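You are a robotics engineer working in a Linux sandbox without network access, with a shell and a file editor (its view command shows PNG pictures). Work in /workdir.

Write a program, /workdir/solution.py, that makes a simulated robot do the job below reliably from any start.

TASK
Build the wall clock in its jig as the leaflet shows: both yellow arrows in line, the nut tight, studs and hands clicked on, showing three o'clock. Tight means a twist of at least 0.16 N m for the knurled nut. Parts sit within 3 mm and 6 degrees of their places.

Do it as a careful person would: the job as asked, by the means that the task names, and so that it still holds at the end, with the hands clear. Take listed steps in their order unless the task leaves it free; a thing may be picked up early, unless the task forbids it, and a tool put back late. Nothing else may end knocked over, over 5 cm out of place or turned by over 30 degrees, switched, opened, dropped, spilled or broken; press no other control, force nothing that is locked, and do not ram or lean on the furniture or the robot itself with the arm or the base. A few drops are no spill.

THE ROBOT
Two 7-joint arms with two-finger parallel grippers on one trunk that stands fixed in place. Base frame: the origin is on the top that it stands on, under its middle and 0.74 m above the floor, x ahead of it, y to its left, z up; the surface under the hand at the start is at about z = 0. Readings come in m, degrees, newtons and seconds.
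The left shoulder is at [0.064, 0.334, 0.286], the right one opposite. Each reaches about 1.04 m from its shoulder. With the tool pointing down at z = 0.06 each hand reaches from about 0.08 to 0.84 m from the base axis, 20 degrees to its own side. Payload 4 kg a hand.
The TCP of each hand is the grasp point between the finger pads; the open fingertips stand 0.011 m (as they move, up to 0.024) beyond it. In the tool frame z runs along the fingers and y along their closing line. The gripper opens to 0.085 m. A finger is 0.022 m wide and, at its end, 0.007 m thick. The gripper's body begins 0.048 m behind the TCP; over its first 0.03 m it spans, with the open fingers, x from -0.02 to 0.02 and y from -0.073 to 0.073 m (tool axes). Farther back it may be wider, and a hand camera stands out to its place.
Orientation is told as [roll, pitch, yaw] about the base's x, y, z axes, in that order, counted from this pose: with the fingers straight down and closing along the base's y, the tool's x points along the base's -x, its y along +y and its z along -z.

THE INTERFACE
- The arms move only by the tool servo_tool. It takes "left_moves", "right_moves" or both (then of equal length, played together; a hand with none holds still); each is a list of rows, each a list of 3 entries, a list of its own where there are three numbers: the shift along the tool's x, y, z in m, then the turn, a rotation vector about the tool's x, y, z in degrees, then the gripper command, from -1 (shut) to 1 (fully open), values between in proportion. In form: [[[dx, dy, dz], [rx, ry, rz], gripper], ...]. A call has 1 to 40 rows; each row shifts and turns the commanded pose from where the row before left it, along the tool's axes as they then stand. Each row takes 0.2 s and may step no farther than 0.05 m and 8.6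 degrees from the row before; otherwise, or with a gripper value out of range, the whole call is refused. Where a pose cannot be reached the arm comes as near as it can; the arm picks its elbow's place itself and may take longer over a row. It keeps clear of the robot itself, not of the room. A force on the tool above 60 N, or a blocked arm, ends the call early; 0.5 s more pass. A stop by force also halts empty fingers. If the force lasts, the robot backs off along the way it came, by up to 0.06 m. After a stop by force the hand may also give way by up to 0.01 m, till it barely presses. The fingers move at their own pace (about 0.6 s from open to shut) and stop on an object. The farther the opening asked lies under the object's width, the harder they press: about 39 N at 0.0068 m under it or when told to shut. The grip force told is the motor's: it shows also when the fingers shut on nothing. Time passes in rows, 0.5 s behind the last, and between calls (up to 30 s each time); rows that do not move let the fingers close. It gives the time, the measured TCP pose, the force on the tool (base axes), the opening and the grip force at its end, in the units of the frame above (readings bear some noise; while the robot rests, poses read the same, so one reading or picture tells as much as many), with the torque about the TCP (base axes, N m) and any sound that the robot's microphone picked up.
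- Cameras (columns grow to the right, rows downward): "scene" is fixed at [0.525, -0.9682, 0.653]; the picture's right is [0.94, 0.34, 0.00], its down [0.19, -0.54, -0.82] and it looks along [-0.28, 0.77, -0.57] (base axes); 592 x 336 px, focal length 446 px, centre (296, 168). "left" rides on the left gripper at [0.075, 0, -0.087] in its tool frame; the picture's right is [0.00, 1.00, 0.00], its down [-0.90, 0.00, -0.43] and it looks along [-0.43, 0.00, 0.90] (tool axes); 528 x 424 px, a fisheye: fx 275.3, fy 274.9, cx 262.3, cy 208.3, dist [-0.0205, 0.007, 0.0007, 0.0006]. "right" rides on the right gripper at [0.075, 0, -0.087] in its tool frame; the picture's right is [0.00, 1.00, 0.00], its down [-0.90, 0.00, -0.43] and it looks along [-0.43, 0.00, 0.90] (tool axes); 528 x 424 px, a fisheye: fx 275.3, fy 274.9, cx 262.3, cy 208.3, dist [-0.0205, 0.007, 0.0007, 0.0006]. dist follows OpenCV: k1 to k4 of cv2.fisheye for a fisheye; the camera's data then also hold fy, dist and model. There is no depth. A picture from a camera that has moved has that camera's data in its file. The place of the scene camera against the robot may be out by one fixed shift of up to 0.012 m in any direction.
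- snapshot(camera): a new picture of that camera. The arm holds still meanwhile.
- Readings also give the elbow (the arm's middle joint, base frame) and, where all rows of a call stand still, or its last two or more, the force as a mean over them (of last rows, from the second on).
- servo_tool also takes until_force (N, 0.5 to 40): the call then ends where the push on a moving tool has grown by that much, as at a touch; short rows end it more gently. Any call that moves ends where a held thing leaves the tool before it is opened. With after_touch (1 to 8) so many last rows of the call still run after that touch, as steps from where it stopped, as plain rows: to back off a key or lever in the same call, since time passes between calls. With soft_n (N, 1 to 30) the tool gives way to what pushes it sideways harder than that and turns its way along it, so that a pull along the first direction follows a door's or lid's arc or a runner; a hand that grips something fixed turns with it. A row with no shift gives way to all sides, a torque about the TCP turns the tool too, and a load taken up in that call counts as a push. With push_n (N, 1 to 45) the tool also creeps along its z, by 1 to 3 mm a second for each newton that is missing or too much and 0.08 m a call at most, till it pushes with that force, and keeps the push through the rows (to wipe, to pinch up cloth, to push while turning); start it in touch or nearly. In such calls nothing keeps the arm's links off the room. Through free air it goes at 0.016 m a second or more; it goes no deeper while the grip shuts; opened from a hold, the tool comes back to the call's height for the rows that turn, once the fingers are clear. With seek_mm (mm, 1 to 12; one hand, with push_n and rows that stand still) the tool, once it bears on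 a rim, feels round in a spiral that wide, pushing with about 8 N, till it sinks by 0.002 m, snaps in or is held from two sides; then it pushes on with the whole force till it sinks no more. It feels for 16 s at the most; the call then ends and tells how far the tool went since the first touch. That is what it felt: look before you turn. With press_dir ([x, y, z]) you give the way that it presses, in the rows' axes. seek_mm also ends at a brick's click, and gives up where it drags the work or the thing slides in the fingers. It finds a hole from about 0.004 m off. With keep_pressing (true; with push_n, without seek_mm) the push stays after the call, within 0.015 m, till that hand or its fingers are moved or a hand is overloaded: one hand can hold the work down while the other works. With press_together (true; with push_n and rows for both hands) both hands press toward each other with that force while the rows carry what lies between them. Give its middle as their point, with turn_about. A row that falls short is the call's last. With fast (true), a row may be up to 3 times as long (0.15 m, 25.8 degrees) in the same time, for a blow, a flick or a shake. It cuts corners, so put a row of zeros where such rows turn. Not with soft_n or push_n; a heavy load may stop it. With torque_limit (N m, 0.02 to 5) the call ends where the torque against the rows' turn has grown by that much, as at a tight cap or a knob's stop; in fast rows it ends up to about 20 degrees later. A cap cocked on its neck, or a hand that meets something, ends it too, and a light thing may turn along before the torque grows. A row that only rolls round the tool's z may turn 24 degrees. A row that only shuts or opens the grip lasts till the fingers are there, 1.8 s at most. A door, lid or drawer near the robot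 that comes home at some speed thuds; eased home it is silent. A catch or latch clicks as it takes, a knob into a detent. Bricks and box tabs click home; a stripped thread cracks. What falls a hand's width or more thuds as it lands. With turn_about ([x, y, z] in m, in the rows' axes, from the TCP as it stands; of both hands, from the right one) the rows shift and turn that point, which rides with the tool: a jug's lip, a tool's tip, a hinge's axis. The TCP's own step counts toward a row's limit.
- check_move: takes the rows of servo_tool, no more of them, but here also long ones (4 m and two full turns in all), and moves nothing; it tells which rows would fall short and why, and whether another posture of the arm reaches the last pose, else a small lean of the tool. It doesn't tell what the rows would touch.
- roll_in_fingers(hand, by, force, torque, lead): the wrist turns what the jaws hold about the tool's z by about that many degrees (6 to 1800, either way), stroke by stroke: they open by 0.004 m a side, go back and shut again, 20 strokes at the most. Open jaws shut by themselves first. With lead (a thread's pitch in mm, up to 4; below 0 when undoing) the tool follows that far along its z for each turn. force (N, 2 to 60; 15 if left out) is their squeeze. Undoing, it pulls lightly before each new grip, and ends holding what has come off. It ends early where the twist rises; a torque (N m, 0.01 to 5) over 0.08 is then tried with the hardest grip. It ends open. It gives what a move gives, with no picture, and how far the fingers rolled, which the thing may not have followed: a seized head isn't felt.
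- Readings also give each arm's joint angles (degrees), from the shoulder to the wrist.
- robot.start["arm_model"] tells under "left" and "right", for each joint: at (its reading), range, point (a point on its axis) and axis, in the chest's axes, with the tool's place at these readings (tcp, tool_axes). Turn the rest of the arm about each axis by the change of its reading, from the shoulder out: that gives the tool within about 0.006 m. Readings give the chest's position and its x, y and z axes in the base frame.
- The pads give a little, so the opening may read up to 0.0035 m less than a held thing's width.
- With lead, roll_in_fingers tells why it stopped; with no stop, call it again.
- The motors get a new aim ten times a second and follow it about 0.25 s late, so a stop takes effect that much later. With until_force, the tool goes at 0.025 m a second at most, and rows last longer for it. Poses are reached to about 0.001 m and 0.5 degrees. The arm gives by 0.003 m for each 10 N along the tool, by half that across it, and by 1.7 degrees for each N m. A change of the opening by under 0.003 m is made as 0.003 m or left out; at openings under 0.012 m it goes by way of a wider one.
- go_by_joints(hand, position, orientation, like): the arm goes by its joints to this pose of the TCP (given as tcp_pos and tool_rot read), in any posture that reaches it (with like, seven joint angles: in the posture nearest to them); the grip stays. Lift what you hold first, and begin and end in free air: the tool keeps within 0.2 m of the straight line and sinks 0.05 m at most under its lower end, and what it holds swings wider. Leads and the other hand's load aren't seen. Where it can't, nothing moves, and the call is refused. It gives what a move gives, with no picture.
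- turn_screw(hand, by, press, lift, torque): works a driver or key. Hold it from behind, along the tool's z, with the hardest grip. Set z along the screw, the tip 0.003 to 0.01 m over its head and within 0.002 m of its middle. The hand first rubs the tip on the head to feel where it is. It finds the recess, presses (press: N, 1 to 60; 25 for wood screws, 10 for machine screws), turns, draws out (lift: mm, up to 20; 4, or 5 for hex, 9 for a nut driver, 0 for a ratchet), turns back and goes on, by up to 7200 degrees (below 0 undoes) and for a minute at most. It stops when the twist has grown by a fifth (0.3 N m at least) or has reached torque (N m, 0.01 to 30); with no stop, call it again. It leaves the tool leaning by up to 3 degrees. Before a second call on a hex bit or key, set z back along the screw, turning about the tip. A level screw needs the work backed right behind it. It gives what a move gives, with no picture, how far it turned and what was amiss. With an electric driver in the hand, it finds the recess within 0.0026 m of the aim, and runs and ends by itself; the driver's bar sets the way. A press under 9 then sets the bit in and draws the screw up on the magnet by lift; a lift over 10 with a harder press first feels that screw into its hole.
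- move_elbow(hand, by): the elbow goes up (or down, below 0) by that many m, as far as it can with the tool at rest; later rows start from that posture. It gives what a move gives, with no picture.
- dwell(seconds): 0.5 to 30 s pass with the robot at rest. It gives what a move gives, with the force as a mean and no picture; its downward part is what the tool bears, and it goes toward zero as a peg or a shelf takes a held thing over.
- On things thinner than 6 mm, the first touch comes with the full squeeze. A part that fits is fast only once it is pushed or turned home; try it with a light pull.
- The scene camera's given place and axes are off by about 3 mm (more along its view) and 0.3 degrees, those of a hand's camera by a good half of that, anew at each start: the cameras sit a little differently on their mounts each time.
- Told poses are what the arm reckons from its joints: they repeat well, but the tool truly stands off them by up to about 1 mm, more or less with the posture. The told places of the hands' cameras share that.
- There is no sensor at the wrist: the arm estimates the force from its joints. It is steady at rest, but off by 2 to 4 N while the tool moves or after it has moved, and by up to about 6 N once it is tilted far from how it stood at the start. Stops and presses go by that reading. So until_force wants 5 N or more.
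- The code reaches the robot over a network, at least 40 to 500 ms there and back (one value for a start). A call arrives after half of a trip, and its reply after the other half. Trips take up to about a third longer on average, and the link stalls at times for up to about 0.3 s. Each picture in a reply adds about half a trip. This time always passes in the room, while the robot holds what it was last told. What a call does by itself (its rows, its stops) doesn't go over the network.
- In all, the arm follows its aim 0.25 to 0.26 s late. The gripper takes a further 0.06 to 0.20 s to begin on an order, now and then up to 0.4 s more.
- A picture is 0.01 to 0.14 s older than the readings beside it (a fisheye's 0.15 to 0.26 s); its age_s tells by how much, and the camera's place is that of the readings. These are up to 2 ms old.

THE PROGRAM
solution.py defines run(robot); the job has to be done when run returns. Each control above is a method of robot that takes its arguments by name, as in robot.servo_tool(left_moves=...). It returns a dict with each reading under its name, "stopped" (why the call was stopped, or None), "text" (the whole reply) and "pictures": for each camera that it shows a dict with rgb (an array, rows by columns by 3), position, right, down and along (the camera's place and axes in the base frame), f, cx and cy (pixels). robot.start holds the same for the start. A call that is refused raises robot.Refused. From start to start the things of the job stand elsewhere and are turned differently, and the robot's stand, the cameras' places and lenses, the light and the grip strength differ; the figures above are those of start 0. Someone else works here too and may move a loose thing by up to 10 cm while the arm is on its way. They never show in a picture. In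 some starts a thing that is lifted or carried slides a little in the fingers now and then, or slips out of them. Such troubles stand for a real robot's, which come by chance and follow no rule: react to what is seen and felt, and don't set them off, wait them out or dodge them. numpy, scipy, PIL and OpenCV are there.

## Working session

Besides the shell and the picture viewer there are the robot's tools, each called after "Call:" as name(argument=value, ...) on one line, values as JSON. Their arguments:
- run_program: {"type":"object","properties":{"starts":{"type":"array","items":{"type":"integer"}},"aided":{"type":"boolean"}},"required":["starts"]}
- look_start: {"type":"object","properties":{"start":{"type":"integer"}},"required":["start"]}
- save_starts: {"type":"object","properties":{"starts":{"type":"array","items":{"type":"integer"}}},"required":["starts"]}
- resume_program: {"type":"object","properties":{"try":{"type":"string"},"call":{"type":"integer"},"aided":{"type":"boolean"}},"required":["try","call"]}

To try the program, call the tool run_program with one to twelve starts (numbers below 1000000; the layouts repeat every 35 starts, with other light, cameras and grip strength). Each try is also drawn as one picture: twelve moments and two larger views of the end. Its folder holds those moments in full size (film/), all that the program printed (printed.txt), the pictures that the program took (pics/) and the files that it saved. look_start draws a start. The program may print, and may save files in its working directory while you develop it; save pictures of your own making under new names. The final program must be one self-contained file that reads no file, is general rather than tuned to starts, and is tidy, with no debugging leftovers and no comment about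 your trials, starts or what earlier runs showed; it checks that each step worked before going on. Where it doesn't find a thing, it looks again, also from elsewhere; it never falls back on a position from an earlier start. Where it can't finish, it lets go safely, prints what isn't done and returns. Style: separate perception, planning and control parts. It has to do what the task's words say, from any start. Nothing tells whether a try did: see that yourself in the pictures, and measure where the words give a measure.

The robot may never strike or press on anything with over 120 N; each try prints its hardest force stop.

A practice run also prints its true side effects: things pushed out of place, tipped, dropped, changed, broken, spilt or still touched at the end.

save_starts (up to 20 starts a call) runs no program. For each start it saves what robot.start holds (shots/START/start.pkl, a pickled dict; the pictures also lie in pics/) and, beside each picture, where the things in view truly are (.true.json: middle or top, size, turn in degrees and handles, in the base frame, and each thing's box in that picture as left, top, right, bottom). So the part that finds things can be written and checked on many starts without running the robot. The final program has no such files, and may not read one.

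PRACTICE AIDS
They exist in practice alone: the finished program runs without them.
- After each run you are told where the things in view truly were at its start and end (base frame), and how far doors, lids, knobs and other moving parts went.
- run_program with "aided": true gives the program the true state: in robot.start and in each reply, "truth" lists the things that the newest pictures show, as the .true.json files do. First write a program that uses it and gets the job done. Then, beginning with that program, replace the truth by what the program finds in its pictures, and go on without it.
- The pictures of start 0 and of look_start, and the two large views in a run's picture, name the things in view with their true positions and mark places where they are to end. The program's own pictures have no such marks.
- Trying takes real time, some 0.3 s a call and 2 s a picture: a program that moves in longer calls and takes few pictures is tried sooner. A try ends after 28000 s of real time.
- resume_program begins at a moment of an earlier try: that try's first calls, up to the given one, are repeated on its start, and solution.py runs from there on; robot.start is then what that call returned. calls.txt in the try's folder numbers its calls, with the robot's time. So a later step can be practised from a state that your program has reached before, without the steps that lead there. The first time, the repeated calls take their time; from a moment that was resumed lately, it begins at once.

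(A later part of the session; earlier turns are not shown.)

Call:
run_program(starts=[207,208,209,216,218,222,227,230,233,236,241,235], aided=true)

```text
start 207: the program ran to its end; ended at 1881 s after 909 calls; force stops 0; side effects: none; picture: runs/047_start207/film.png
truly, at the start (base frame, m): clock movement middle [0.096, -0.141, 0.026], turned -168.0 degrees; rubber washer middle [0.356, -0.302, 0.019], turned -48.0 degrees; poured disc middle [0.214, 0.066, 0.057], turned -20.0 degrees; steel washer middle [0.392, -0.339, 0.019], turned -45.0 degrees; knurled nut middle [0.469, -0.348, 0.012], turned 57.0 degrees; hour hand middle [0.424, -0.296, 0.021], turned -38.0 degrees; minute hand middle [0.444, -0.272, 0.022], turned -135.0 degrees; gold hour stud middle [0.272, -0.37, 0.008], turned -166.0 degrees; white hour stud middle [0.701, -0.229, 0.006], turned -79.0 degrees; white hour stud middle [0.575, -0.3, 0.006], turned 25.0 degrees; gold hour stud middle [0.658, -0.191, 0.008], turned 37.0 degrees; white hour stud middle [0.496, -0.069, 0.006], turned 33.0 degrees; white hour stud middle [0.623, -0.377, 0.006], turned 88.0 degrees; gold hour stud middle [0.543, -0.341, 0.008], turned -2.0 degrees; white hour stud middle [0.178, -0.157, 0.006], turned 66.0 degrees; white hour stud middle [0.341, -0.414, 0.006], turned -136.0 degrees
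truly, at the end (base frame, m): clock movement middle [0.331, -0.122, 0.066], turned -45.0 degrees; poured disc middle [0.325, -0.129, 0.059], turned -46.0 degrees; knurled nut middle [0.325, -0.129, 0.071], turned 59.0 degrees; hour hand middle [0.424, -0.296, 0.021], turned -38.0 degrees; minute hand middle [0.444, -0.272, 0.022], turned -135.0 degrees; gold hour stud middle [0.271, -0.18, 0.067], turned -140.0 degrees; white hour stud middle [0.701, -0.229, 0.006], turned -79.0 degrees; white hour stud middle [0.575, -0.3, 0.006], turned 25.0 degrees; gold hour stud middle [0.272, -0.077, 0.074], turned 85.0 degrees; white hour stud middle [0.496, -0.069, 0.006], turned 33.0 degrees; white hour stud middle [0.623, -0.377, 0.006], turned 88.0 degrees; gold hour stud middle [0.378, -0.078, 0.067], turned 12.0 degrees; white hour stud middle [0.178, -0.157, 0.006], turned 66.0 degrees; white hour stud middle [0.341, -0.414, 0.006], turned -136.0 degrees; gold hour stud middle [0.376, -0.182, 0.067], turned 153.0 degrees; white hour stud middle [0.191, -0.098, 0.006], turned -119.0 degrees

start 208: the program ran to its end; ended at 3525 s after 1689 calls; force stops 0; side effects: none; picture: runs/047_start208/film.png
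truly, at the start (base frame, m): clock movement middle [0.098, -0.104, 0.026], turned -166.0 degrees; rubber washer middle [0.321, -0.267, 0.019], turned -39.0 degrees; poured disc middle [0.179, 0.101, 0.057], turned -20.0 degrees; steel washer middle [0.357, -0.303, 0.019], turned -45.0 degrees; knurled nut middle [0.394, -0.34, 0.022], turned 45.0 degrees; hour hand middle [0.401, -0.278, 0.019], turned -54.0 degrees; minute hand middle [0.423, -0.241, 0.026], turned -133.0 degrees; gold hour stud middle [0.561, -0.244, 0.008], turned -143.0 degrees; white hour stud middle [0.203, -0.348, 0.006], turned -82.0 degrees; white hour stud middle [0.395, -0.106, 0.006], turned -129.0 degrees; gold hour stud middle [0.431, -0.008, 0.008], turned 165.0 degrees; white hour stud middle [0.28, -0.333, 0.006], turned -62.0 degrees; white hour stud middle [0.315, 0.059, 0.006], turned -33.0 degrees; gold hour stud middle [0.416, -0.073, 0.008], turned 154.0 degrees; white hour stud middle [0.182, -0.144, 0.006], turned -89.0 degrees; white hour stud middle [0.385, -0.443, 0.006], turned -145.0 degrees
truly, at the end (base frame, m): clock movement middle [0.295, -0.087, 0.066], turned -45.0 degrees; poured disc middle [0.288, -0.094, 0.059], turned -46.0 degrees; knurled nut middle [0.289, -0.093, 0.071], turned 41.0 degrees; hour hand middle [0.303, -0.107, 0.08], turned -45.0 degrees; minute hand middle [0.159, -0.184, 0.004], turned -130.0 degrees; gold hour stud middle [0.34, -0.147, 0.067], turned -124.0 degrees; white hour stud middle [0.36, -0.076, 0.067], turned 104.0 degrees; white hour stud middle [0.309, -0.023, 0.067], turned -80.0 degrees; gold hour stud middle [0.235, -0.145, 0.067], turned 106.0 degrees; white hour stud middle [0.306, -0.166, 0.067], turned 100.0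 degrees; white hour stud middle [0.217, -0.073, 0.067], turned -74.0 degrees; gold hour stud middle [0.342, -0.042, 0.067], turned 168.0 degrees; white hour stud middle [0.271, -0.022, 0.067], turned -114.0 degrees; white hour stud middle [0.268, -0.165, 0.067], turned -81.0 degrees; gold hour stud middle [0.237, -0.04, 0.067], turned 110.0 degrees; white hour stud middle [0.359, -0.114, 0.067], turned 77.0 degrees

start 209: the program ran to its end; ended at 1760 s after 815 calls; force stops 0; side effects: none; picture: runs/047_start209/film.png
truly, at the start (base frame, m): clock movement middle [0.122, -0.136, 0.026], turned -157.0 degrees; rubber washer middle [0.356, -0.302, 0.019], turned -45.0 degrees; poured disc middle [0.214, 0.066, 0.057], turned -20.0 degrees; steel washer middle [0.391, -0.339, 0.019], turned -39.0 degrees; knurled nut middle [0.458, -0.351, 0.012], turned 39.0 degrees; hour hand middle [0.409, -0.293, 0.022], turned -45.0 degrees; minute hand middle [0.458, -0.278, 0.026], turned -126.0 degrees; gold hour stud middle [0.285, -0.006, 0.008], turned 15.0 degrees; white hour stud middle [0.584, -0.222, 0.013], turned -179.0 degrees; white hour stud middle [0.658, -0.133, 0.006], turned 123.0 degrees; gold hour stud middle [0.264, -0.088, 0.014], turned 43.0 degrees; white hour stud middle [0.354, -0.017, 0.006], turned -92.0 degrees; white hour stud middle [0.461, -0.025, 0.006], turned -50.0 degrees; gold hour stud middle [0.3, -0.328, 0.008], turned 126.0 degrees; white hour stud middle [0.496, -0.383, 0.006], turned -109.0 degrees; white hour stud middle [0.465, -0.099, 0.006], turned -165.0 degrees
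truly, at the end (base frame, m): clock movement middle [0.33, -0.122, 0.066], turned -45.0 degrees; poured disc middle [0.324, -0.128, 0.059], turned -47.0 degrees; knurled nut middle [0.324, -0.128, 0.071], turned -91.0 degrees; hour hand middle [0.409, -0.293, 0.022], turned -45.0 degrees; minute hand middle [0.458, -0.278, 0.026], turned -126.0 degrees; gold hour stud middle [0.27, -0.179, 0.067], turned -6.0 degrees; white hour stud middle [0.584, -0.222, 0.013], turned -179.0 degrees; white hour stud middle [0.658, -0.133, 0.006], turned 123.0 degrees; gold hour stud middle [0.264, -0.088, 0.014], turned 43.0 degrees; white hour stud middle [0.375, 0.022, 0.006], turned 30.0 degrees; white hour stud middle [0.461, -0.025, 0.006], turned -50.0 degrees; gold hour stud middle [0.375, -0.182, 0.067], turned 137.0 degrees; white hour stud middle [0.496, -0.383, 0.006], turned -109.0 degrees; white hour stud middle [0.465, -0.099, 0.006], turned -165.0 degrees; gold hour stud middle [0.378, -0.077, 0.067], turned 67.0 degrees; white hour stud middle [0.592, -0.323, 0.006], turned -76.0 degrees

start 216: the program ran to its end; ended at 2880 s after 1237 calls; force stops 0; side effects: none; picture: runs/047_start216/film.png
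truly, at the start (base frame, m): clock movement middle [0.123, -0.13, 0.026], turned -103.0 degrees; rubber washer middle [0.356, -0.302, 0.019], turned -45.0 degrees; poured disc middle [0.214, 0.066, 0.057], turned -20.0 degrees; steel washer middle [0.392, -0.339, 0.019], turned -45.0 degrees; knurled nut middle [0.444, -0.36, 0.012], turned 40.0 degrees; hour hand middle [0.409, -0.293, 0.022], turned -45.0 degrees; minute hand middle [0.452, -0.26, 0.02], turned 135.0 degrees; gold hour stud middle [0.539, -0.103, 0.008], turned -174.0 degrees; white hour stud middle [0.407, -0.191, 0.006], turned -36.0 degrees; white hour stud middle [0.495, -0.251, 0.013], turned 152.0 degrees; gold hour stud middle [0.247, -0.395, 0.008], turned -100.0 degrees; white hour stud middle [0.393, -0.109, 0.012], turned 46.0 degrees; white hour stud middle [0.257, -0.271, 0.006], turned -154.0 degrees; gold hour stud middle [0.298, -0.351, 0.008], turned -124.0 degrees; white hour stud middle [0.656, -0.282, 0.006], turned -55.0 degrees; white hour stud middle [0.229, -0.038, 0.006], turned -112.0 degrees
truly, at the end (base frame, m): poured disc middle [0.323, -0.129, 0.059], turned -46.0 degrees; knurled nut middle [0.323, -0.129, 0.071], turned 43.0 degrees; hour hand middle [0.337, -0.143, 0.08], turned -46.0 degrees; minute hand middle [0.345, -0.109, 0.088], turned -48.0 degrees; gold hour stud middle [0.374, -0.182, 0.067], turned -166.0 degrees; white hour stud middle [0.344, -0.058, 0.067], turned 63.0 degrees; white hour stud middle [0.395, -0.111, 0.067], turned 168.0 degrees; gold hour stud middle [0.272, -0.075, 0.067], turned -129.0 degrees; white hour stud middle [0.394, -0.15, 0.067], turned -130.0 degrees; white hour stud middle [0.303, -0.2, 0.067], turned 138.0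 degrees; gold hour stud middle [0.377, -0.078, 0.067], turned -104.0 degrees; white hour stud middle [0.341, -0.201, 0.067], turned -151.0 degrees; white hour stud middle [0.251, -0.146, 0.067], turned -45.0 degrees; gold hour stud middle [0.27, -0.18, 0.067], turned -72.0 degrees; white hour stud middle [0.306, -0.057, 0.067], turned -27.0 degrees; white hour stud middle [0.252, -0.108, 0.067], turned -131.0 degrees

start 218: the program ran to its end; ended at 1999 s after 944 calls; force stops 0; side effects: none; picture: runs/047_start218/film.png
truly, at the start (base frame, m): clock movement middle [0.174, -0.279, 0.026], turned -176.0 degrees; rubber washer middle [0.356, -0.302, 0.019], turned -45.0 degrees; poured disc middle [0.214, 0.066, 0.057], turned -20.0 degrees; steel washer middle [0.392, -0.339, 0.019], turned -45.0 degrees; knurled nut middle [0.449, -0.369, 0.012], turned 39.0 degrees; hour hand middle [0.421, -0.299, 0.021], turned -37.0 degrees; minute hand middle [0.463, -0.291, 0.022], turned -135.0 degrees; gold hour stud middle [0.518, -0.369, 0.008], turned 24.0 degrees; white hour stud middle [0.438, -0.089, 0.006], turned -85.0 degrees; white hour stud middle [0.568, -0.396, 0.006], turned -115.0 degrees; gold hour stud middle [0.298, -0.365, 0.008], turned -95.0 degrees; white hour stud middle [0.487, -0.077, 0.006], turned -171.0 degrees; white hour stud middle [0.2, -0.171, 0.006], turned 13.0 degrees; gold hour stud middle [0.434, -0.035, 0.008], turned -155.0 degrees; white hour stud middle [0.343, -0.389, 0.006], turned 24.0 degrees; white hour stud middle [0.36, -0.178, 0.012], turned 99.0 degrees
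truly, at the end (base frame, m): clock movement middle [0.33, -0.122, 0.066], turned -46.0 degrees; poured disc middle [0.323, -0.129, 0.059], turned -47.0 degrees; knurled nut middle [0.323, -0.129, 0.071], turned 34.0 degrees; hour hand middle [0.421, -0.299, 0.021], turned -37.0 degrees; minute hand middle [0.463, -0.291, 0.022], turned -135.0 degrees; gold hour stud middle [0.377, -0.078, 0.067], turned 46.0 degrees; white hour stud middle [0.438, -0.089, 0.006], turned -85.0 degrees; white hour stud middle [0.568, -0.396, 0.006], turned -115.0 degrees; gold hour stud middle [0.374, -0.183, 0.067], turned -77.0 degrees; white hour stud middle [0.487, -0.077, 0.006], turned -171.0 degrees; white hour stud middle [0.2, -0.171, 0.006], turned 13.0 degrees; gold hour stud middle [0.269, -0.18, 0.067], turned -152.0 degrees; white hour stud middle [0.343, -0.389, 0.006], turned 24.0 degrees; white hour stud middle [0.354, 0.022, 0.006], turned 49.0 degrees; gold hour stud middle [0.304, -0.198, 0.015], turned -124.0 degrees; white hour stud middle [0.651, -0.24, 0.006], turned -25.0 degrees

start 222: the program ran to its end; ended at 2501 s after 1125 calls; force stops 0; side effects: none; picture: runs/047_start222/film.png
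truly, at the start (base frame, m): clock movement middle [0.094, -0.193, 0.026], turned -27.0 degrees; rubber washer middle [0.32, -0.267, 0.019], turned -45.0 degrees; poured disc middle [0.179, 0.101, 0.057], turned -20.0 degrees; steel washer middle [0.357, -0.303, 0.019], turned -45.0 degrees; knurled nut middle [0.409, -0.317, 0.012], turned 52.0 degrees; hour hand middle [0.374, -0.258, 0.022], turned -45.0 degrees; minute hand middle [0.416, -0.25, 0.027], turned -139.0 degrees; gold hour stud middle [0.469, -0.316, 0.009], turned -134.0 degrees; white hour stud middle [0.29, -0.199, 0.008], turned -74.0 degrees; white hour stud middle [0.514, -0.36, 0.006], turned 91.0 degrees; gold hour stud middle [0.529, -0.104, 0.008], turned -39.0 degrees; white hour stud middle [0.134, -0.067, 0.006], turned 33.0 degrees; white hour stud middle [0.369, 0.035, 0.006], turned -18.0 degrees; gold hour stud middle [0.656, -0.204, 0.008], turned 134.0 degrees; white hour stud middle [0.325, 0.029, 0.006], turned 179.0 degrees; white hour stud middle [0.336, -0.141, 0.012], turned -43.0 degrees
truly, at the end (base frame, m): poured disc middle [0.288, -0.092, 0.059], turned -46.0 degrees; knurled nut middle [0.288, -0.093, 0.071], turned 7.0 degrees; hour hand middle [0.302, -0.107, 0.08], turned -46.0 degrees; minute hand middle [0.31, -0.072, 0.088], turned -47.0 degrees; gold hour stud middle [0.237, -0.039, 0.067], turned 121.0 degrees; white hour stud middle [0.36, -0.074, 0.067], turned 27.0 degrees; white hour stud middle [0.36, -0.113, 0.067], turned 106.0 degrees; gold hour stud middle [0.34, -0.145, 0.067], turned -39.0 degrees; white hour stud middle [0.306, -0.164, 0.067], turned -161.0 degrees; white hour stud middle [0.217, -0.072, 0.067], turned -121.0 degrees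; gold hour stud middle [0.342, -0.041, 0.067], turned 146.0 degrees; white hour stud middle [0.271, -0.02, 0.067], turned -157.0 degrees; white hour stud middle [0.268, -0.163, 0.067], turned -9.0 degrees; gold hour stud middle [0.235, -0.144, 0.067], turned 0.0 degrees; white hour stud middle [0.309, -0.021, 0.067], turned -36.0 degrees; white hour stud middle [0.217, -0.11, 0.067], turned -88.0 degrees

start 227: the program ran to its end; ended at 2534 s after 1261 calls; force stops 0; side effects: none; picture: runs/047_start227/film.png
truly, at the start (base frame, m): clock movement middle [0.164, -0.242, 0.026], turned -60.0 degrees; rubber washer middle [0.356, -0.302, 0.019], turned -45.0 degrees; poured disc middle [0.214, 0.066, 0.057], turned -20.0 degrees; steel washer middle [0.392, -0.339, 0.019], turned -45.0 degrees; knurled nut middle [0.451, -0.362, 0.012], turned 43.0 degrees; hour hand middle [0.409, -0.294, 0.022], turned -45.0 degrees; minute hand middle [0.451, -0.281, 0.024], turned -137.0 degrees; gold hour stud middle [0.226, -0.421, 0.008], turned -106.0 degrees; white hour stud middle [0.275, -0.171, 0.012], turned -100.0 degrees; white hour stud middle [0.493, -0.457, 0.006], turned 20.0 degrees; gold hour stud middle [0.566, -0.365, 0.008], turned 175.0 degrees; white hour stud middle [0.239, -0.207, 0.006], turned 15.0 degrees; white hour stud middle [0.44, -0.084, 0.006], turned 34.0 degrees; gold hour stud middle [0.42, -0.031, 0.008], turned 29.0 degrees; white hour stud middle [0.243, -0.361, 0.006], turned 79.0 degrees; white hour stud middle [0.481, -0.342, 0.016], turned -112.0 degrees
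truly, at the end (base frame, m): clock movement middle [0.33, -0.122, 0.066], turned -45.0 degrees; poured disc middle [0.323, -0.129, 0.059], turned -46.0 degrees; knurled nut middle [0.323, -0.129, 0.071], turned 51.0 degrees; hour hand middle [0.337, -0.143, 0.08], turned -46.0 degrees; minute hand middle [0.234, -0.259, 0.004], turned 130.0 degrees; gold hour stud middle [0.376, -0.077, 0.067], turned -136.0 degrees; white hour stud middle [0.305, -0.057, 0.067], turned -126.0 degrees; white hour stud middle [0.251, -0.147, 0.067], turned 57.0 degrees; gold hour stud middle [0.27, -0.181, 0.067], turned -158.0 degrees; white hour stud middle [0.303, -0.2, 0.067], turned 56.0 degrees; white hour stud middle [0.252, -0.109, 0.067], turned -57.0 degrees; gold hour stud middle [0.271, -0.076, 0.067], turned 52.0 degrees; white hour stud middle [0.342, -0.201, 0.067], turned 18.0 degrees; white hour stud middle [0.395, -0.11, 0.067], turned -94.0 degrees; gold hour stud middle [0.375, -0.182, 0.068], turned 118.0 degrees; white hour stud middle [0.394, -0.149, 0.067], turned -65.0 degrees

start 230: the program ran to its end; ended at 3614 s after 1412 calls; force stops 0; side effects: none; picture: runs/047_start230/film.png
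truly, at the start (base frame, m): clock movement middle [0.115, -0.205, 0.026], turned 168.0 degrees; rubber washer middle [0.356, -0.302, 0.019], turned -45.0 degrees; poured disc middle [0.214, 0.066, 0.057], turned -20.0 degrees; steel washer middle [0.392, -0.339, 0.019], turned -45.0 degrees; knurled nut middle [0.475, -0.343, 0.012], turned 42.0 degrees; hour hand middle [0.418, -0.283, 0.02], turned -43.0 degrees; minute hand middle [0.458, -0.256, 0.013], turned -37.0 degrees; gold hour stud middle [0.539, -0.1, 0.008], turned -36.0 degrees; white hour stud middle [0.389, 0.047, 0.006], turned 83.0 degrees; white hour stud middle [0.284, -0.369, 0.006], turned 37.0 degrees; gold hour stud middle [0.445, 0.006, 0.008], turned 139.0 degrees; white hour stud middle [0.183, -0.14, 0.006], turned -137.0 degrees; white hour stud middle [0.219, -0.249, 0.006], turned 46.0 degrees; gold hour stud middle [0.28, -0.289, 0.008], turned 65.0 degrees; white hour stud middle [0.32, 0.007, 0.006], turned 145.0 degrees; white hour stud middle [0.462, -0.477, 0.006], turned -127.0 degrees
truly, at the end (base frame, m): clock movement middle [0.331, -0.122, 0.066], turned -45.0 degrees; poured disc middle [0.325, -0.129, 0.059], turned -44.0 degrees; knurled nut middle [0.325, -0.129, 0.071], turned 160.0 degrees; hour hand middle [0.339, -0.143, 0.08], turned -45.0 degrees; minute hand middle [0.466, -0.253, 0.002], turned 45.0 degrees; gold hour stud middle [0.272, -0.077, 0.067], turned -117.0 degrees; white hour stud middle [0.253, -0.111, 0.067], turned -152.0 degrees; white hour stud middle [0.343, -0.057, 0.067], turned -9.0 degrees; gold hour stud middle [0.273, -0.182, 0.067], turned 152.0 degrees; white hour stud middle [0.253, -0.149, 0.067], turned 168.0 degrees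; white hour stud middle [0.305, -0.058, 0.067], turned 12.0 degrees; gold hour stud middle [0.376, -0.076, 0.067], turned 87.0 degrees; white hour stud middle [0.306, -0.201, 0.067], turned -137.0 degrees; white hour stud middle [0.344, -0.2, 0.067], turned -73.0 degrees; gold hour stud middle [0.377, -0.181, 0.067], turned 5.0 degrees; white hour stud middle [0.396, -0.109, 0.067], turned -55.0 degrees

start 233: the program ran to its end; ended at 2209 s after 906 calls; force stops 0; side effects: none; picture: runs/047_start233/film.png
truly, at the start (base frame, m): clock movement middle [0.091, -0.2, 0.026], turned 30.0 degrees; rubber washer middle [0.356, -0.302, 0.019], turned -45.0 degrees; poured disc middle [0.214, 0.066, 0.057], turned -20.0 degrees; steel washer middle [0.392, -0.339, 0.019], turned -45.0 degrees; knurled nut middle [0.444, -0.356, 0.012], turned 48.0 degrees; hour hand middle [0.409, -0.293, 0.022], turned -45.0 degrees; minute hand middle [0.461, -0.265, 0.012], turned -127.0 degrees; gold hour stud middle [0.247, -0.235, 0.008], turned 165.0 degrees; white hour stud middle [0.463, -0.033, 0.006], turned -130.0 degrees; white hour stud middle [0.229, -0.173, 0.008], turned 177.0 degrees; gold hour stud middle [0.37, -0.173, 0.014], turned -135.0 degrees; white hour stud middle [0.207, -0.302, 0.006], turned 117.0 degrees; white hour stud middle [0.573, -0.39, 0.006], turned 178.0 degrees; gold hour stud middle [0.351, -0.003, 0.008], turned 125.0 degrees; white hour stud middle [0.147, -0.103, 0.006], turned 88.0 degrees; white hour stud middle [0.252, -0.082, 0.012], turned -161.0 degrees
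truly, at the end (base frame, m): poured disc middle [0.324, -0.128, 0.059], turned -44.0 degrees; knurled nut middle [0.324, -0.128, 0.071], turned 54.0 degrees; hour hand middle [0.338, -0.142, 0.08], turned -45.0 degrees; minute hand middle [0.345, -0.107, 0.088], turned -46.0 degrees; gold hour stud middle [0.375, -0.075, 0.067], turned 180.0 degrees; white hour stud middle [0.342, -0.056, 0.067], turned 171.0 degrees; white hour stud middle [0.304, -0.056, 0.067], turned -149.0 degrees; gold hour stud middle [0.376, -0.179, 0.067], turned -96.0 degrees; white hour stud middle [0.395, -0.108, 0.067], turned 13.0 degrees; white hour stud middle [0.305, -0.199, 0.067], turned 144.0 degrees; gold hour stud middle [0.272, -0.18, 0.067], turned 115.0 degrees; white hour stud middle [0.252, -0.109, 0.067], turned 88.0 degrees; white hour stud middle [0.252, -0.147, 0.067], turned 73.0 degrees; gold hour stud middle [0.271, -0.076, 0.067], turned -162.0 degrees; white hour stud middle [0.395, -0.146, 0.067], turned 103.0 degrees; white hour stud middle [0.343, -0.199, 0.067], turned -51.0 degrees

start 236: the program ran to its end; ended at 2437 s after 988 calls; force stops 0; side effects: none; picture: runs/047_start236/film.png
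truly, at the start (base frame, m): clock movement middle [0.134, -0.223, 0.026], turned -14.0 degrees; rubber washer middle [0.356, -0.302, 0.019], turned -45.0 degrees; poured disc middle [0.214, 0.066, 0.057], turned -20.0 degrees; steel washer middle [0.392, -0.339, 0.019], turned -45.0 degrees; knurled nut middle [0.429, -0.376, 0.022], turned 45.0 degrees; hour hand middle [0.409, -0.293, 0.022], turned -45.0 degrees; minute hand middle [0.458, -0.276, 0.025], turned -135.0 degrees; gold hour stud middle [0.449, -0.066, 0.008], turned -155.0 degrees; white hour stud middle [0.294, -0.07, 0.012], turned 135.0 degrees; white hour stud middle [0.287, -0.378, 0.006], turned 135.0 degrees; gold hour stud middle [0.637, -0.245, 0.008], turned -172.0 degrees; white hour stud middle [0.678, -0.296, 0.006], turned -34.0 degrees; white hour stud middle [0.217, -0.306, 0.006], turned -45.0 degrees; gold hour stud middle [0.338, 0.017, 0.008], turned 80.0 degrees; white hour stud middle [0.229, -0.247, 0.006], turned 111.0 degrees; white hour stud middle [0.565, -0.319, 0.006], turned 46.0 degrees
truly, at the end (base frame, m): poured disc middle [0.323, -0.129, 0.059], turned -45.0 degrees; knurled nut middle [0.323, -0.129, 0.071], turned 84.0 degrees; hour hand middle [0.338, -0.143, 0.08], turned -44.0 degrees; minute hand middle [0.344, -0.108, 0.088], turned -45.0 degrees; gold hour stud middle [0.376, -0.181, 0.067], turned -166.0 degrees; white hour stud middle [0.395, -0.109, 0.067], turned -63.0 degrees; white hour stud middle [0.252, -0.11, 0.067], turned -62.0 degrees; gold hour stud middle [0.271, -0.076, 0.067], turned -177.0 degrees; white hour stud middle [0.252, -0.148, 0.067], turned 90.0 degrees; white hour stud middle [0.305, -0.2, 0.067], turned 111.0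 degrees; gold hour stud middle [0.271, -0.181, 0.067], turned 74.0 degrees; white hour stud middle [0.304, -0.057, 0.067], turned 109.0 degrees; white hour stud middle [0.343, -0.2, 0.067], turned 102.0 degrees; gold hour stud middle [0.376, -0.076, 0.067], turned -34.0 degrees; white hour stud middle [0.395, -0.147, 0.067], turned -6.0 degrees; white hour stud middle [0.342, -0.057, 0.067], turned 127.0 degrees

start 241: the program ran to its end; ended at 2132 s after 933 calls; force stops 0; side effects: none; picture: runs/047_start241/film.png
truly, at the start (base frame, m): clock movement middle [0.152, -0.233, 0.026], turned 28.0 degrees; rubber washer middle [0.356, -0.302, 0.019], turned -45.0 degrees; poured disc middle [0.214, 0.066, 0.057], turned -20.0 degrees; steel washer middle [0.392, -0.339, 0.019], turned -45.0 degrees; knurled nut middle [0.429, -0.376, 0.022], turned 45.0 degrees; hour hand middle [0.409, -0.293, 0.022], turned -45.0 degrees; minute hand middle [0.448, -0.289, 0.026], turned -135.0 degrees; gold hour stud middle [0.394, -0.465, 0.008], turned -83.0 degrees; white hour stud middle [0.271, -0.326, 0.006], turned -156.0 degrees; white hour stud middle [0.275, -0.413, 0.006], turned -34.0 degrees; gold hour stud middle [0.458, -0.023, 0.008], turned -47.0 degrees; white hour stud middle [0.216, -0.373, 0.006], turned 105.0 degrees; white hour stud middle [0.219, -0.202, 0.006], turned -118.0 degrees; gold hour stud middle [0.27, -0.167, 0.014], turned 10.0 degrees; white hour stud middle [0.602, -0.293, 0.006], turned 165.0 degrees; white hour stud middle [0.457, -0.344, 0.016], turned -179.0 degrees
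truly, at the end (base frame, m): poured disc middle [0.324, -0.129, 0.059], turned -46.0 degrees; knurled nut middle [0.324, -0.129, 0.071], turned 45.0 degrees; hour hand middle [0.338, -0.143, 0.08], turned -46.0 degrees; minute hand middle [0.345, -0.108, 0.088], turned -45.0 degrees; gold hour stud middle [0.376, -0.182, 0.067], turned -64.0 degrees; white hour stud middle [0.342, -0.201, 0.067], turned 143.0 degrees; white hour stud middle [0.252, -0.147, 0.067], turned 11.0 degrees; gold hour stud middle [0.377, -0.077, 0.067], turned -37.0 degrees; white hour stud middle [0.304, -0.2, 0.067], turned -9.0 degrees; white hour stud middle [0.253, -0.109, 0.067], turned -105.0 degrees; gold hour stud middle [0.271, -0.181, 0.067], turned 53.0 degrees; white hour stud middle [0.344, -0.058, 0.067], turned -67.0 degrees; white hour stud middle [0.396, -0.111, 0.067], turned -151.0 degrees; gold hour stud middle [0.272, -0.076, 0.067], turned 78.0 degrees; white hour stud middle [0.306, -0.057, 0.067], turned 10.0 degrees; white hour stud middle [0.395, -0.149, 0.067], turned -15.0 degrees

start 235: the program ran to its end; ended at 2253 s after 977 calls; force stops 0; side effects: none; picture: runs/047_start235/film.png
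truly, at the start (base frame, m): clock movement middle [0.185, -0.227, 0.026], turned 85.0 degrees; rubber washer middle [0.356, -0.302, 0.019], turned -45.0 degrees; poured disc middle [0.214, 0.066, 0.057], turned -20.0 degrees; steel washer middle [0.392, -0.339, 0.019], turned -45.0 degrees; knurled nut middle [0.453, -0.351, 0.012], turned 66.0 degrees; hour hand middle [0.409, -0.293, 0.022], turned -45.0 degrees; minute hand middle [0.444, -0.272, 0.022], turned -135.0 degrees; gold hour stud middle [0.491, -0.494, 0.008], turned -132.0 degrees; white hour stud middle [0.261, -0.354, 0.006], turned 150.0 degrees; white hour stud middle [0.609, -0.282, 0.006], turned -144.0 degrees; gold hour stud middle [0.503, -0.061, 0.008], turned -176.0 degrees; white hour stud middle [0.281, -0.259, 0.006], turned -52.0 degrees; white hour stud middle [0.631, -0.167, 0.006], turned -54.0 degrees; gold hour stud middle [0.332, 0.022, 0.008], turned 107.0 degrees; white hour stud middle [0.598, -0.338, 0.006], turned 2.0 degrees; white hour stud middle [0.224, -0.308, 0.006], turned 178.0 degrees
truly, at the end (base frame, m): poured disc middle [0.324, -0.129, 0.059], turned -44.0 degrees; knurled nut middle [0.324, -0.129, 0.071], turned 63.0 degrees; hour hand middle [0.338, -0.143, 0.08], turned -45.0 degrees; minute hand middle [0.344, -0.108, 0.088], turned -43.0 degrees; gold hour stud middle [0.377, -0.181, 0.067], turned -106.0 degrees; white hour stud middle [0.395, -0.148, 0.067], turned 54.0 degrees; white hour stud middle [0.304, -0.058, 0.067], turned -178.0 degrees; gold hour stud middle [0.375, -0.077, 0.067], turned -154.0 degrees; white hour stud middle [0.252, -0.111, 0.067], turned -174.0 degrees; white hour stud middle [0.342, -0.058, 0.067], turned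 -44.0 degrees; gold hour stud middle [0.272, -0.182, 0.068], turned 81.0 degrees; white hour stud middle [0.344, -0.201, 0.067], turned 104.0 degrees; white hour stud middle [0.395, -0.11, 0.067], turned -78.0 degrees; gold hour stud middle [0.271, -0.078, 0.067], turned 111.0 degrees; white hour stud middle [0.252, -0.149, 0.067], turned -166.0 degrees; white hour stud middle [0.305, -0.201, 0.067], turned 121.0 degrees
```

```bash
cd /workdir; for s in 207 208 209 216 218 222 227 230 233 236 241 235; do echo "--- $s"; grep '^!!' runs/047_start$s/log.txt | cut -c4-110 | sed 's/Setback: //'; done
```

```text
--- 207
the stud at 9 isn't felt down on its seat. (call 494)
no gold stud is in sight. (call 776)
no gold stud is in sight. (call 906)
ABORT repeated
END 1875.7 cpu 254.576493702 MB 191
--- 208
the white stud isn't where it was. (call 250)
the fingers missed the white stud. (call 268)
the white stud isn't where it was. (call 378)
the disc doesn't sit right yet. (call 676)
the white stud isn't where it was. (call 966)
the left arm didn't get through: stopped (left hand): the held thing left the tool; the commanded 
the white stud isn't where it was. (call 1118)
go_by_joints was refused: it found no way there; nothing moved. (call 1159)
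the fingers missed the minute hand. (call 1354)
Not done: minute hand. (call 1673)
END 3519.8 cpu 631.577896403 MB 199
--- 209
no gold stud is in sight. (call 669)
no gold stud is in sight. (call 812)
ABORT repeated
END 1754.8 cpu 224.165656414 MB 197
--- 216
the left arm fell short. (call 1)
something is in the way at the white stud. (call 245)
the white stud isn't where it was. (call 791)
there is no free way for the left arm. (call 836)
the right arm didn't get through: stopped in row 9 (right hand): the held thing left the tool; the
The clock is built. (call 1229)
END 2873.6 cpu 620.895160167 MB 183
--- 218
the white stud isn't where it was. (call 324)
the stud at 3 doesn't show on its seat. (call 590)
the gold stud isn't where it was. (call 647)
no gold stud is in sight. (call 805)
no gold stud is in sight. (call 941)
ABORT repeated
END 1993.8 cpu 473.800790451 MB 197
--- 222
the disc doesn't sit right yet. (call 254)
the right arm didn't get through: stopped (right hand): the held thing left the tool; the commande
The clock is built. (call 1111)
END 2493.8 cpu 349.917997819 MB 174
--- 227
the white stud isn't where it was. (call 571)
the fingers missed the white stud. (call 613)
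the fingers missed the minute hand. (call 934)
Not done: minute hand. (call 1254)
END 2529.7 cpu 515.700540565 MB 178
--- 230
the fingers missed the gold stud. (call 355)
no hand gets at the minute hand. (call 1012)
no minute hand is in sight. (call 1246)
ABORT time
END 3608.6 cpu 734.441451641 MB 206
--- 233
the white stud slipped out of the fingers. (call 655)
go_by_joints was refused: it found no way there; nothing moved. (call 680)
The clock is built. (call 895)
END 2201.0 cpu 269.306558558 MB 176
--- 236
the left arm didn't get through: stopped (left hand): the held thing left the tool; the commanded 
the right arm didn't get through: stopped in row 2 (right hand): the held thing left the tool; the
the left arm didn't get through: stopped in row 7 (left hand): the held thing left the tool; the c
the left arm didn't get through: stopped in row 2 (left hand): the held thing left the tool; the c
The clock is built. (call 979)
END 2429.2 cpu 337.525796652 MB 191
--- 241
the white stud isn't where it was. (call 613)
The clock is built. (call 924)
END 2126.3 cpu 554.160151587 MB 189
--- 235
the fingers missed the white stud. (call 473)
the right arm didn't get through: stopped in row 6 (right hand): the held thing left the tool; the
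The clock is built. (call 971)
END 2247.3 cpu 298.350110342 MB 187
```

```bash
cd /workdir && for s in 208 227; do echo "--- $s"; grep -v '^ ' runs/047_start$s/log.txt | awk '/== minute/{f=1} f' | grep -v '^==' | grep -v '> confirm.*True' | sed 's/minute hand/mh/g; s/ cpu.*//; s/  */ /g' | cut -c1-150 | head -42; done
```

```text
--- 208
> move mh@[ -11.5 -174.6 11. ] tilt 23 yaw -87.3 tr 0.76 -> rest 0 left cost 0.7 slant 0 spare 6.0 w 14.0
!! Setback: the fingers missed the mh. (call 1354)
> stock ['v1358', 'v1361'] at [ -9.9 -199.1 25.9]: ['minu 0.76'] mh@[ -11.6 -173.5 11. ] tilt 23 yaw -83.6 tr 0.63
> move mh@[ -11.6 -173.5 11. ] tilt 23 yaw -83.6 tr 0.63 -> rest 0 left cost 0.9 slant 23 spare 6.0 w 14.0
> stock ['v1378', 'v1381'] at [-155.6 -56.6 4.4]: ['minu 1.00'] mh@[-139.1 -33. 0.1] tilt 0 yaw -126.5 tr 0.72
> move mh@[-139.1 -33. 0.1] tilt 0 yaw -126.5 tr 0.72 -> rest 0 left cost 0.8 slant 0 spare 6.0 w 14.0
> stock ['v1399', 'v1402'] at [-169.9 -14.1 3.5]: ['minu 1.00'] mh@[-153.2 9.9 0.2] tilt 0 yaw -124.9 tr 0.66
> move mh@[-153.2 9.9 0.2] tilt 0 yaw -124.9 tr 0.66 -> rest 0 left cost 0.7 slant 0 spare 6.0 w 14.0
> stock ['v1420', 'v1423'] at [-155.5 28. 3.5]: ['minu 1.00'] mh@[-157.7 57. 0.1] tilt 0 yaw -85.2 tr 0.69
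> move mh@[-157.7 57. 0.1] tilt 0 yaw -85.2 tr 0.69 -> rest 0 left cost 0.7 slant 0 spare 6.0 w 14.0
> stock ['v1441', 'v1444'] at [-142.3 70.5 3.2]: ['minu 1.00'] mh@[-144.7 99.1 0.1] tilt 0 yaw -85.1 tr 0.67
> move mh@[-144.7 99.1 0.1] tilt 0 yaw -85.1 tr 0.67 -> rest 0 left cost 0.5 slant 0 spare 6.0 w 14.0
> stock ['v1462', 'v1465'] at [-155.8 28. 3.6]: ['minu 1.00'] mh@[-158.6 57.2 0.1] tilt 0 yaw -84.9 tr 0.72
> move mh@[-158.6 57.2 0.1] tilt 0 yaw -84.9 tr 0.72 -> rest 0 left cost 1.0 slant 0 spare 6.0 w 14.0
> stock ['v1483', 'v1486'] at [-141.5 70.1 3.5]: ['minu 1.00'] mh@[-143.8 98.3 0. ] tilt 0 yaw -84.2 tr 0.66
> move mh@[-143.8 98.3 0. ] tilt 0 yaw -84.2 tr 0.66 -> rest 0 left cost 0.6 slant 0 spare 6.0 w 14.0
> stock ['v1504', 'v1507'] at [-155.8 28. 3.7]: ['minu 1.00'] mh@[-158.6 56.9 0. ] tilt 0 yaw -84.8 tr 0.74
> move mh@[-158.6 56.9 0. ] tilt 0 yaw -84.8 tr 0.74 -> rest 0 left cost 0.9 slant 0 spare 6.0 w 14.0
> stock ['v1525', 'v1528'] at [-141.6 70.8 3.3]: ['minu 1.00'] mh@[-143.6 99.1 0. ] tilt 0 yaw -83.3 tr 0.62
> move mh@[-143.6 99.1 0. ] tilt 0 yaw -83.3 tr 0.62 -> rest 0 left cost 0.6 slant 0 spare 6.0 w 14.0
> stock ['v1546', 'v1549'] at [-155.7 28.2 3.6]: ['minu 1.00'] mh@[-158. 56.6 0.1] tilt 0 yaw -84.1 tr 0.69
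> move mh@[-158. 56.6 0.1] tilt 0 yaw -84.1 tr 0.69 -> rest 0 left cost 0.7 slant 0 spare 6.0 w 14.0
> stock ['v1567', 'v1570'] at [-141.4 70.5 3.4]: ['minu 1.00'] mh@[-143.7 99.1 0.1] tilt 1 yaw -84.5 tr 0.66
> move mh@[-143.7 99.1 0.1] tilt 1 yaw -84.5 tr 0.66 -> rest 0 left cost 0.6 slant 0 spare 6.0 w 14.0
> stock ['v1588', 'v1591'] at [-155.9 27.7 3.6]: ['minu 1.00'] mh@[-158.7 56.7 0. ] tilt 0 yaw -85.9 tr 0.72
> move mh@[-158.7 56.7 0. ] tilt 0 yaw -85.9 tr 0.72 -> rest 0 left cost 0.8 slant 0 spare 6.0 w 14.0
> stock ['v1609', 'v1612'] at [-141.5 70.5 3.2]: ['minu 1.00'] mh@[-144.2 99.3 0.2] tilt 0 yaw -85.6 tr 0.69
> move mh@[-144.2 99.3 0.2] tilt 0 yaw -85.6 tr 0.69 -> rest 0 left cost 0.5 slant 0 spare 6.0 w 14.0
> stock ['v1630', 'v1633'] at [-156. 28.1 3.6]: ['minu 1.00'] mh@[-158.9 57.2 0.1] tilt 0 yaw -84.1 tr 0.75
> move mh@[-158.9 57.2 0.1] tilt 0 yaw -84.1 tr 0.75 -> rest 0 left cost 1.0 slant 0 spare 6.0 w 14.0
> stock ['v1651', 'v1654'] at [-141.4 70.4 3.6]: ['minu 1.00'] mh@[-144.1 98.6 0. ] tilt 0 yaw -85.2 tr 0.63
> move mh@[-144.1 98.6 0. ] tilt 0 yaw -85.2 tr 0.63 -> rest 0 left cost 0.6 slant 0 spare 6.0 w 14.0
!! Not done: mh. (call 1673)
!! END 3519.8
--- 227
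> move mh@[ -16.3 -171.6 14.6] tilt 22 yaw -92.8 tr 0.72 -> rest 0 left cost 0.6 slant 10 spare 6.0 w 14.0
!! Setback: the fingers missed the mh. (call 934)
> stock ['v0938', 'v0941'] at [ -18.6 -198.6 28.6]: ['minu 0.72'] mh@[ -15.3 -171.1 11.4] tilt 18 yaw -132.8 tr 0.75
> move mh@[ -15.3 -171.1 11.4] tilt 18 yaw -132.8 tr 0.75 -> rest 0 left cost 3.2 slant 0 spare 3.5 w 14.0
> stock ['v0959', 'v0962'] at [-156.2 -28.7 4.3]: ['minu 1.00'] mh@[-127.7 -21.2 0.1] tilt 0 yaw -167.6 tr 0.69
> move mh@[-127.7 -21.2 0.1] tilt 0 yaw -167.6 tr 0.69 -> rest 0 left cost 0.5 slant 0 spare 6.0 w 14.0
> stock ['v0980', 'v0983'] at [-169.5 13.5 3.4]: ['minu 1.00'] mh@[-140.6 11.2 0. ] tilt 0 yaw 173.9 tr 0.63
> move mh@[-140.6 11.2 0. ] tilt 0 yaw 173.9 tr 0.63 -> rest 0 left cost 0.4 slant 0 spare 6.0 w 14.0
> stock ['v1001', 'v1004'] at [-155.8 -28.8 3.7]: ['minu 1.00'] mh@[-127.2 -31.4 0.1] tilt 0 yaw 174.3 tr 0.68
> move mh@[-127.2 -31.4 0.1] tilt 0 yaw 174.3 tr 0.68 -> rest 0 left cost 0.5 slant 0 spare 6.0 w 14.0
> stock ['v1022', 'v1025'] at [-170.4 13.7 3.8]: ['minu 1.00'] mh@[-141.5 11.3 0. ] tilt 0 yaw 174.5 tr 0.67
> move mh@[-141.5 11.3 0. ] tilt 0 yaw 174.5 tr 0.67 -> rest 0 left cost 0.4 slant 0 spare 6.0 w 14.0
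> stock ['v1043', 'v1046'] at [-155.4 -28.3 3.5]: ['minu 1.00'] mh@[-127.3 -30.8 0.1] tilt 1 yaw 174.6 tr 0.65
> move mh@[-127.3 -30.8 0.1] tilt 1 yaw 174.6 tr 0.65 -> rest 0 left cost 0.5 slant 0 spare 6.0 w 14.0
> stock ['v1064', 'v1067'] at [-169.6 14.1 3.7]: ['minu 1.00'] mh@[-141.1 11.2 0.1] tilt 0 yaw 175.9 tr 0.74
> move mh@[-141.1 11.2 0.1] tilt 0 yaw 175.9 tr 0.74 -> rest 0 left cost 0.6 slant 0 spare 6.0 w 14.0
> stock ['v1085', 'v1088'] at [-156.1 -28. 3.6]: ['minu 1.00'] mh@[-127.6 -20.8 0.1] tilt 0 yaw -165.1 tr 0.70
> move mh@[-127.6 -20.8 0.1] tilt 0 yaw -165.1 tr 0.70 -> rest 0 left cost 0.5 slant 0 spare 6.0 w 14.0
> stock ['v1106', 'v1109'] at [-170.2 13.6 3.6]: ['minu 1.00'] mh@[-142. 11. 0.1] tilt 0 yaw 174.9 tr 0.65
> move mh@[-142. 11. 0.1] tilt 0 yaw 174.9 tr 0.65 -> rest 0 left cost 0.3 slant 0 spare 6.0 w 14.0
> stock ['v1127', 'v1130'] at [-156.5 -28.6 3.5]: ['minu 1.00'] mh@[-127.7 -31.2 0.2] tilt 0 yaw 175.9 tr 0.66
> move mh@[-127.7 -31.2 0.2] tilt 0 yaw 175.9 tr 0.66 -> rest 0 left cost 0.3 slant 0 spare 6.0 w 14.0
> stock ['v1148', 'v1151'] at [-170.2 14. 3.9]: ['minu 1.00'] mh@[-141.4 11.7 0.1] tilt 0 yaw 176.0 tr 0.65
> move mh@[-141.4 11.7 0.1] tilt 0 yaw 176.0 tr 0.65 -> rest 0 left cost 0.4 slant 0 spare 6.0 w 14.0
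> stock ['v1169', 'v1172'] at [-155.9 -28.9 3.7]: ['minu 1.00'] mh@[-126.9 -31.4 0.1] tilt 0 yaw 173.5 tr 0.66
> move mh@[-126.9 -31.4 0.1] tilt 0 yaw 173.5 tr 0.66 -> rest 0 left cost 0.4 slant 0 spare 6.0 w 14.0
> stock ['v1190', 'v1193'] at [-170. 13.6 3.5]: ['minu 1.00'] mh@[-141. 11.2 0. ] tilt 0 yaw 175.4 tr 0.65
> move mh@[-141. 11.2 0. ] tilt 0 yaw 175.4 tr 0.65 -> rest 0 left cost 0.4 slant 0 spare 6.0 w 14.0
> stock ['v1211', 'v1214'] at [-155.4 -28.7 3.6]: ['minu 1.00'] mh@[-126.1 -31.4 0.1] tilt 0 yaw 174.2 tr 0.69
> move mh@[-126.1 -31.4 0.1] tilt 0 yaw 174.2 tr 0.69 -> rest 0 left cost 0.4 slant 0 spare 6.0 w 14.0
> stock ['v1232', 'v1235'] at [-170.1 13.3 3.8]: ['minu 1.00'] mh@[-140.5 11. 0. ] tilt 0 yaw 175.1 tr 0.68
> move mh@[-140.5 11. 0. ] tilt 0 yaw 175.1 tr 0.68 -> rest 0 left cost 0.4 slant 0 spare 6.0 w 14.0
!! Not done: mh. (call 1254)
!! END 2529.7
```

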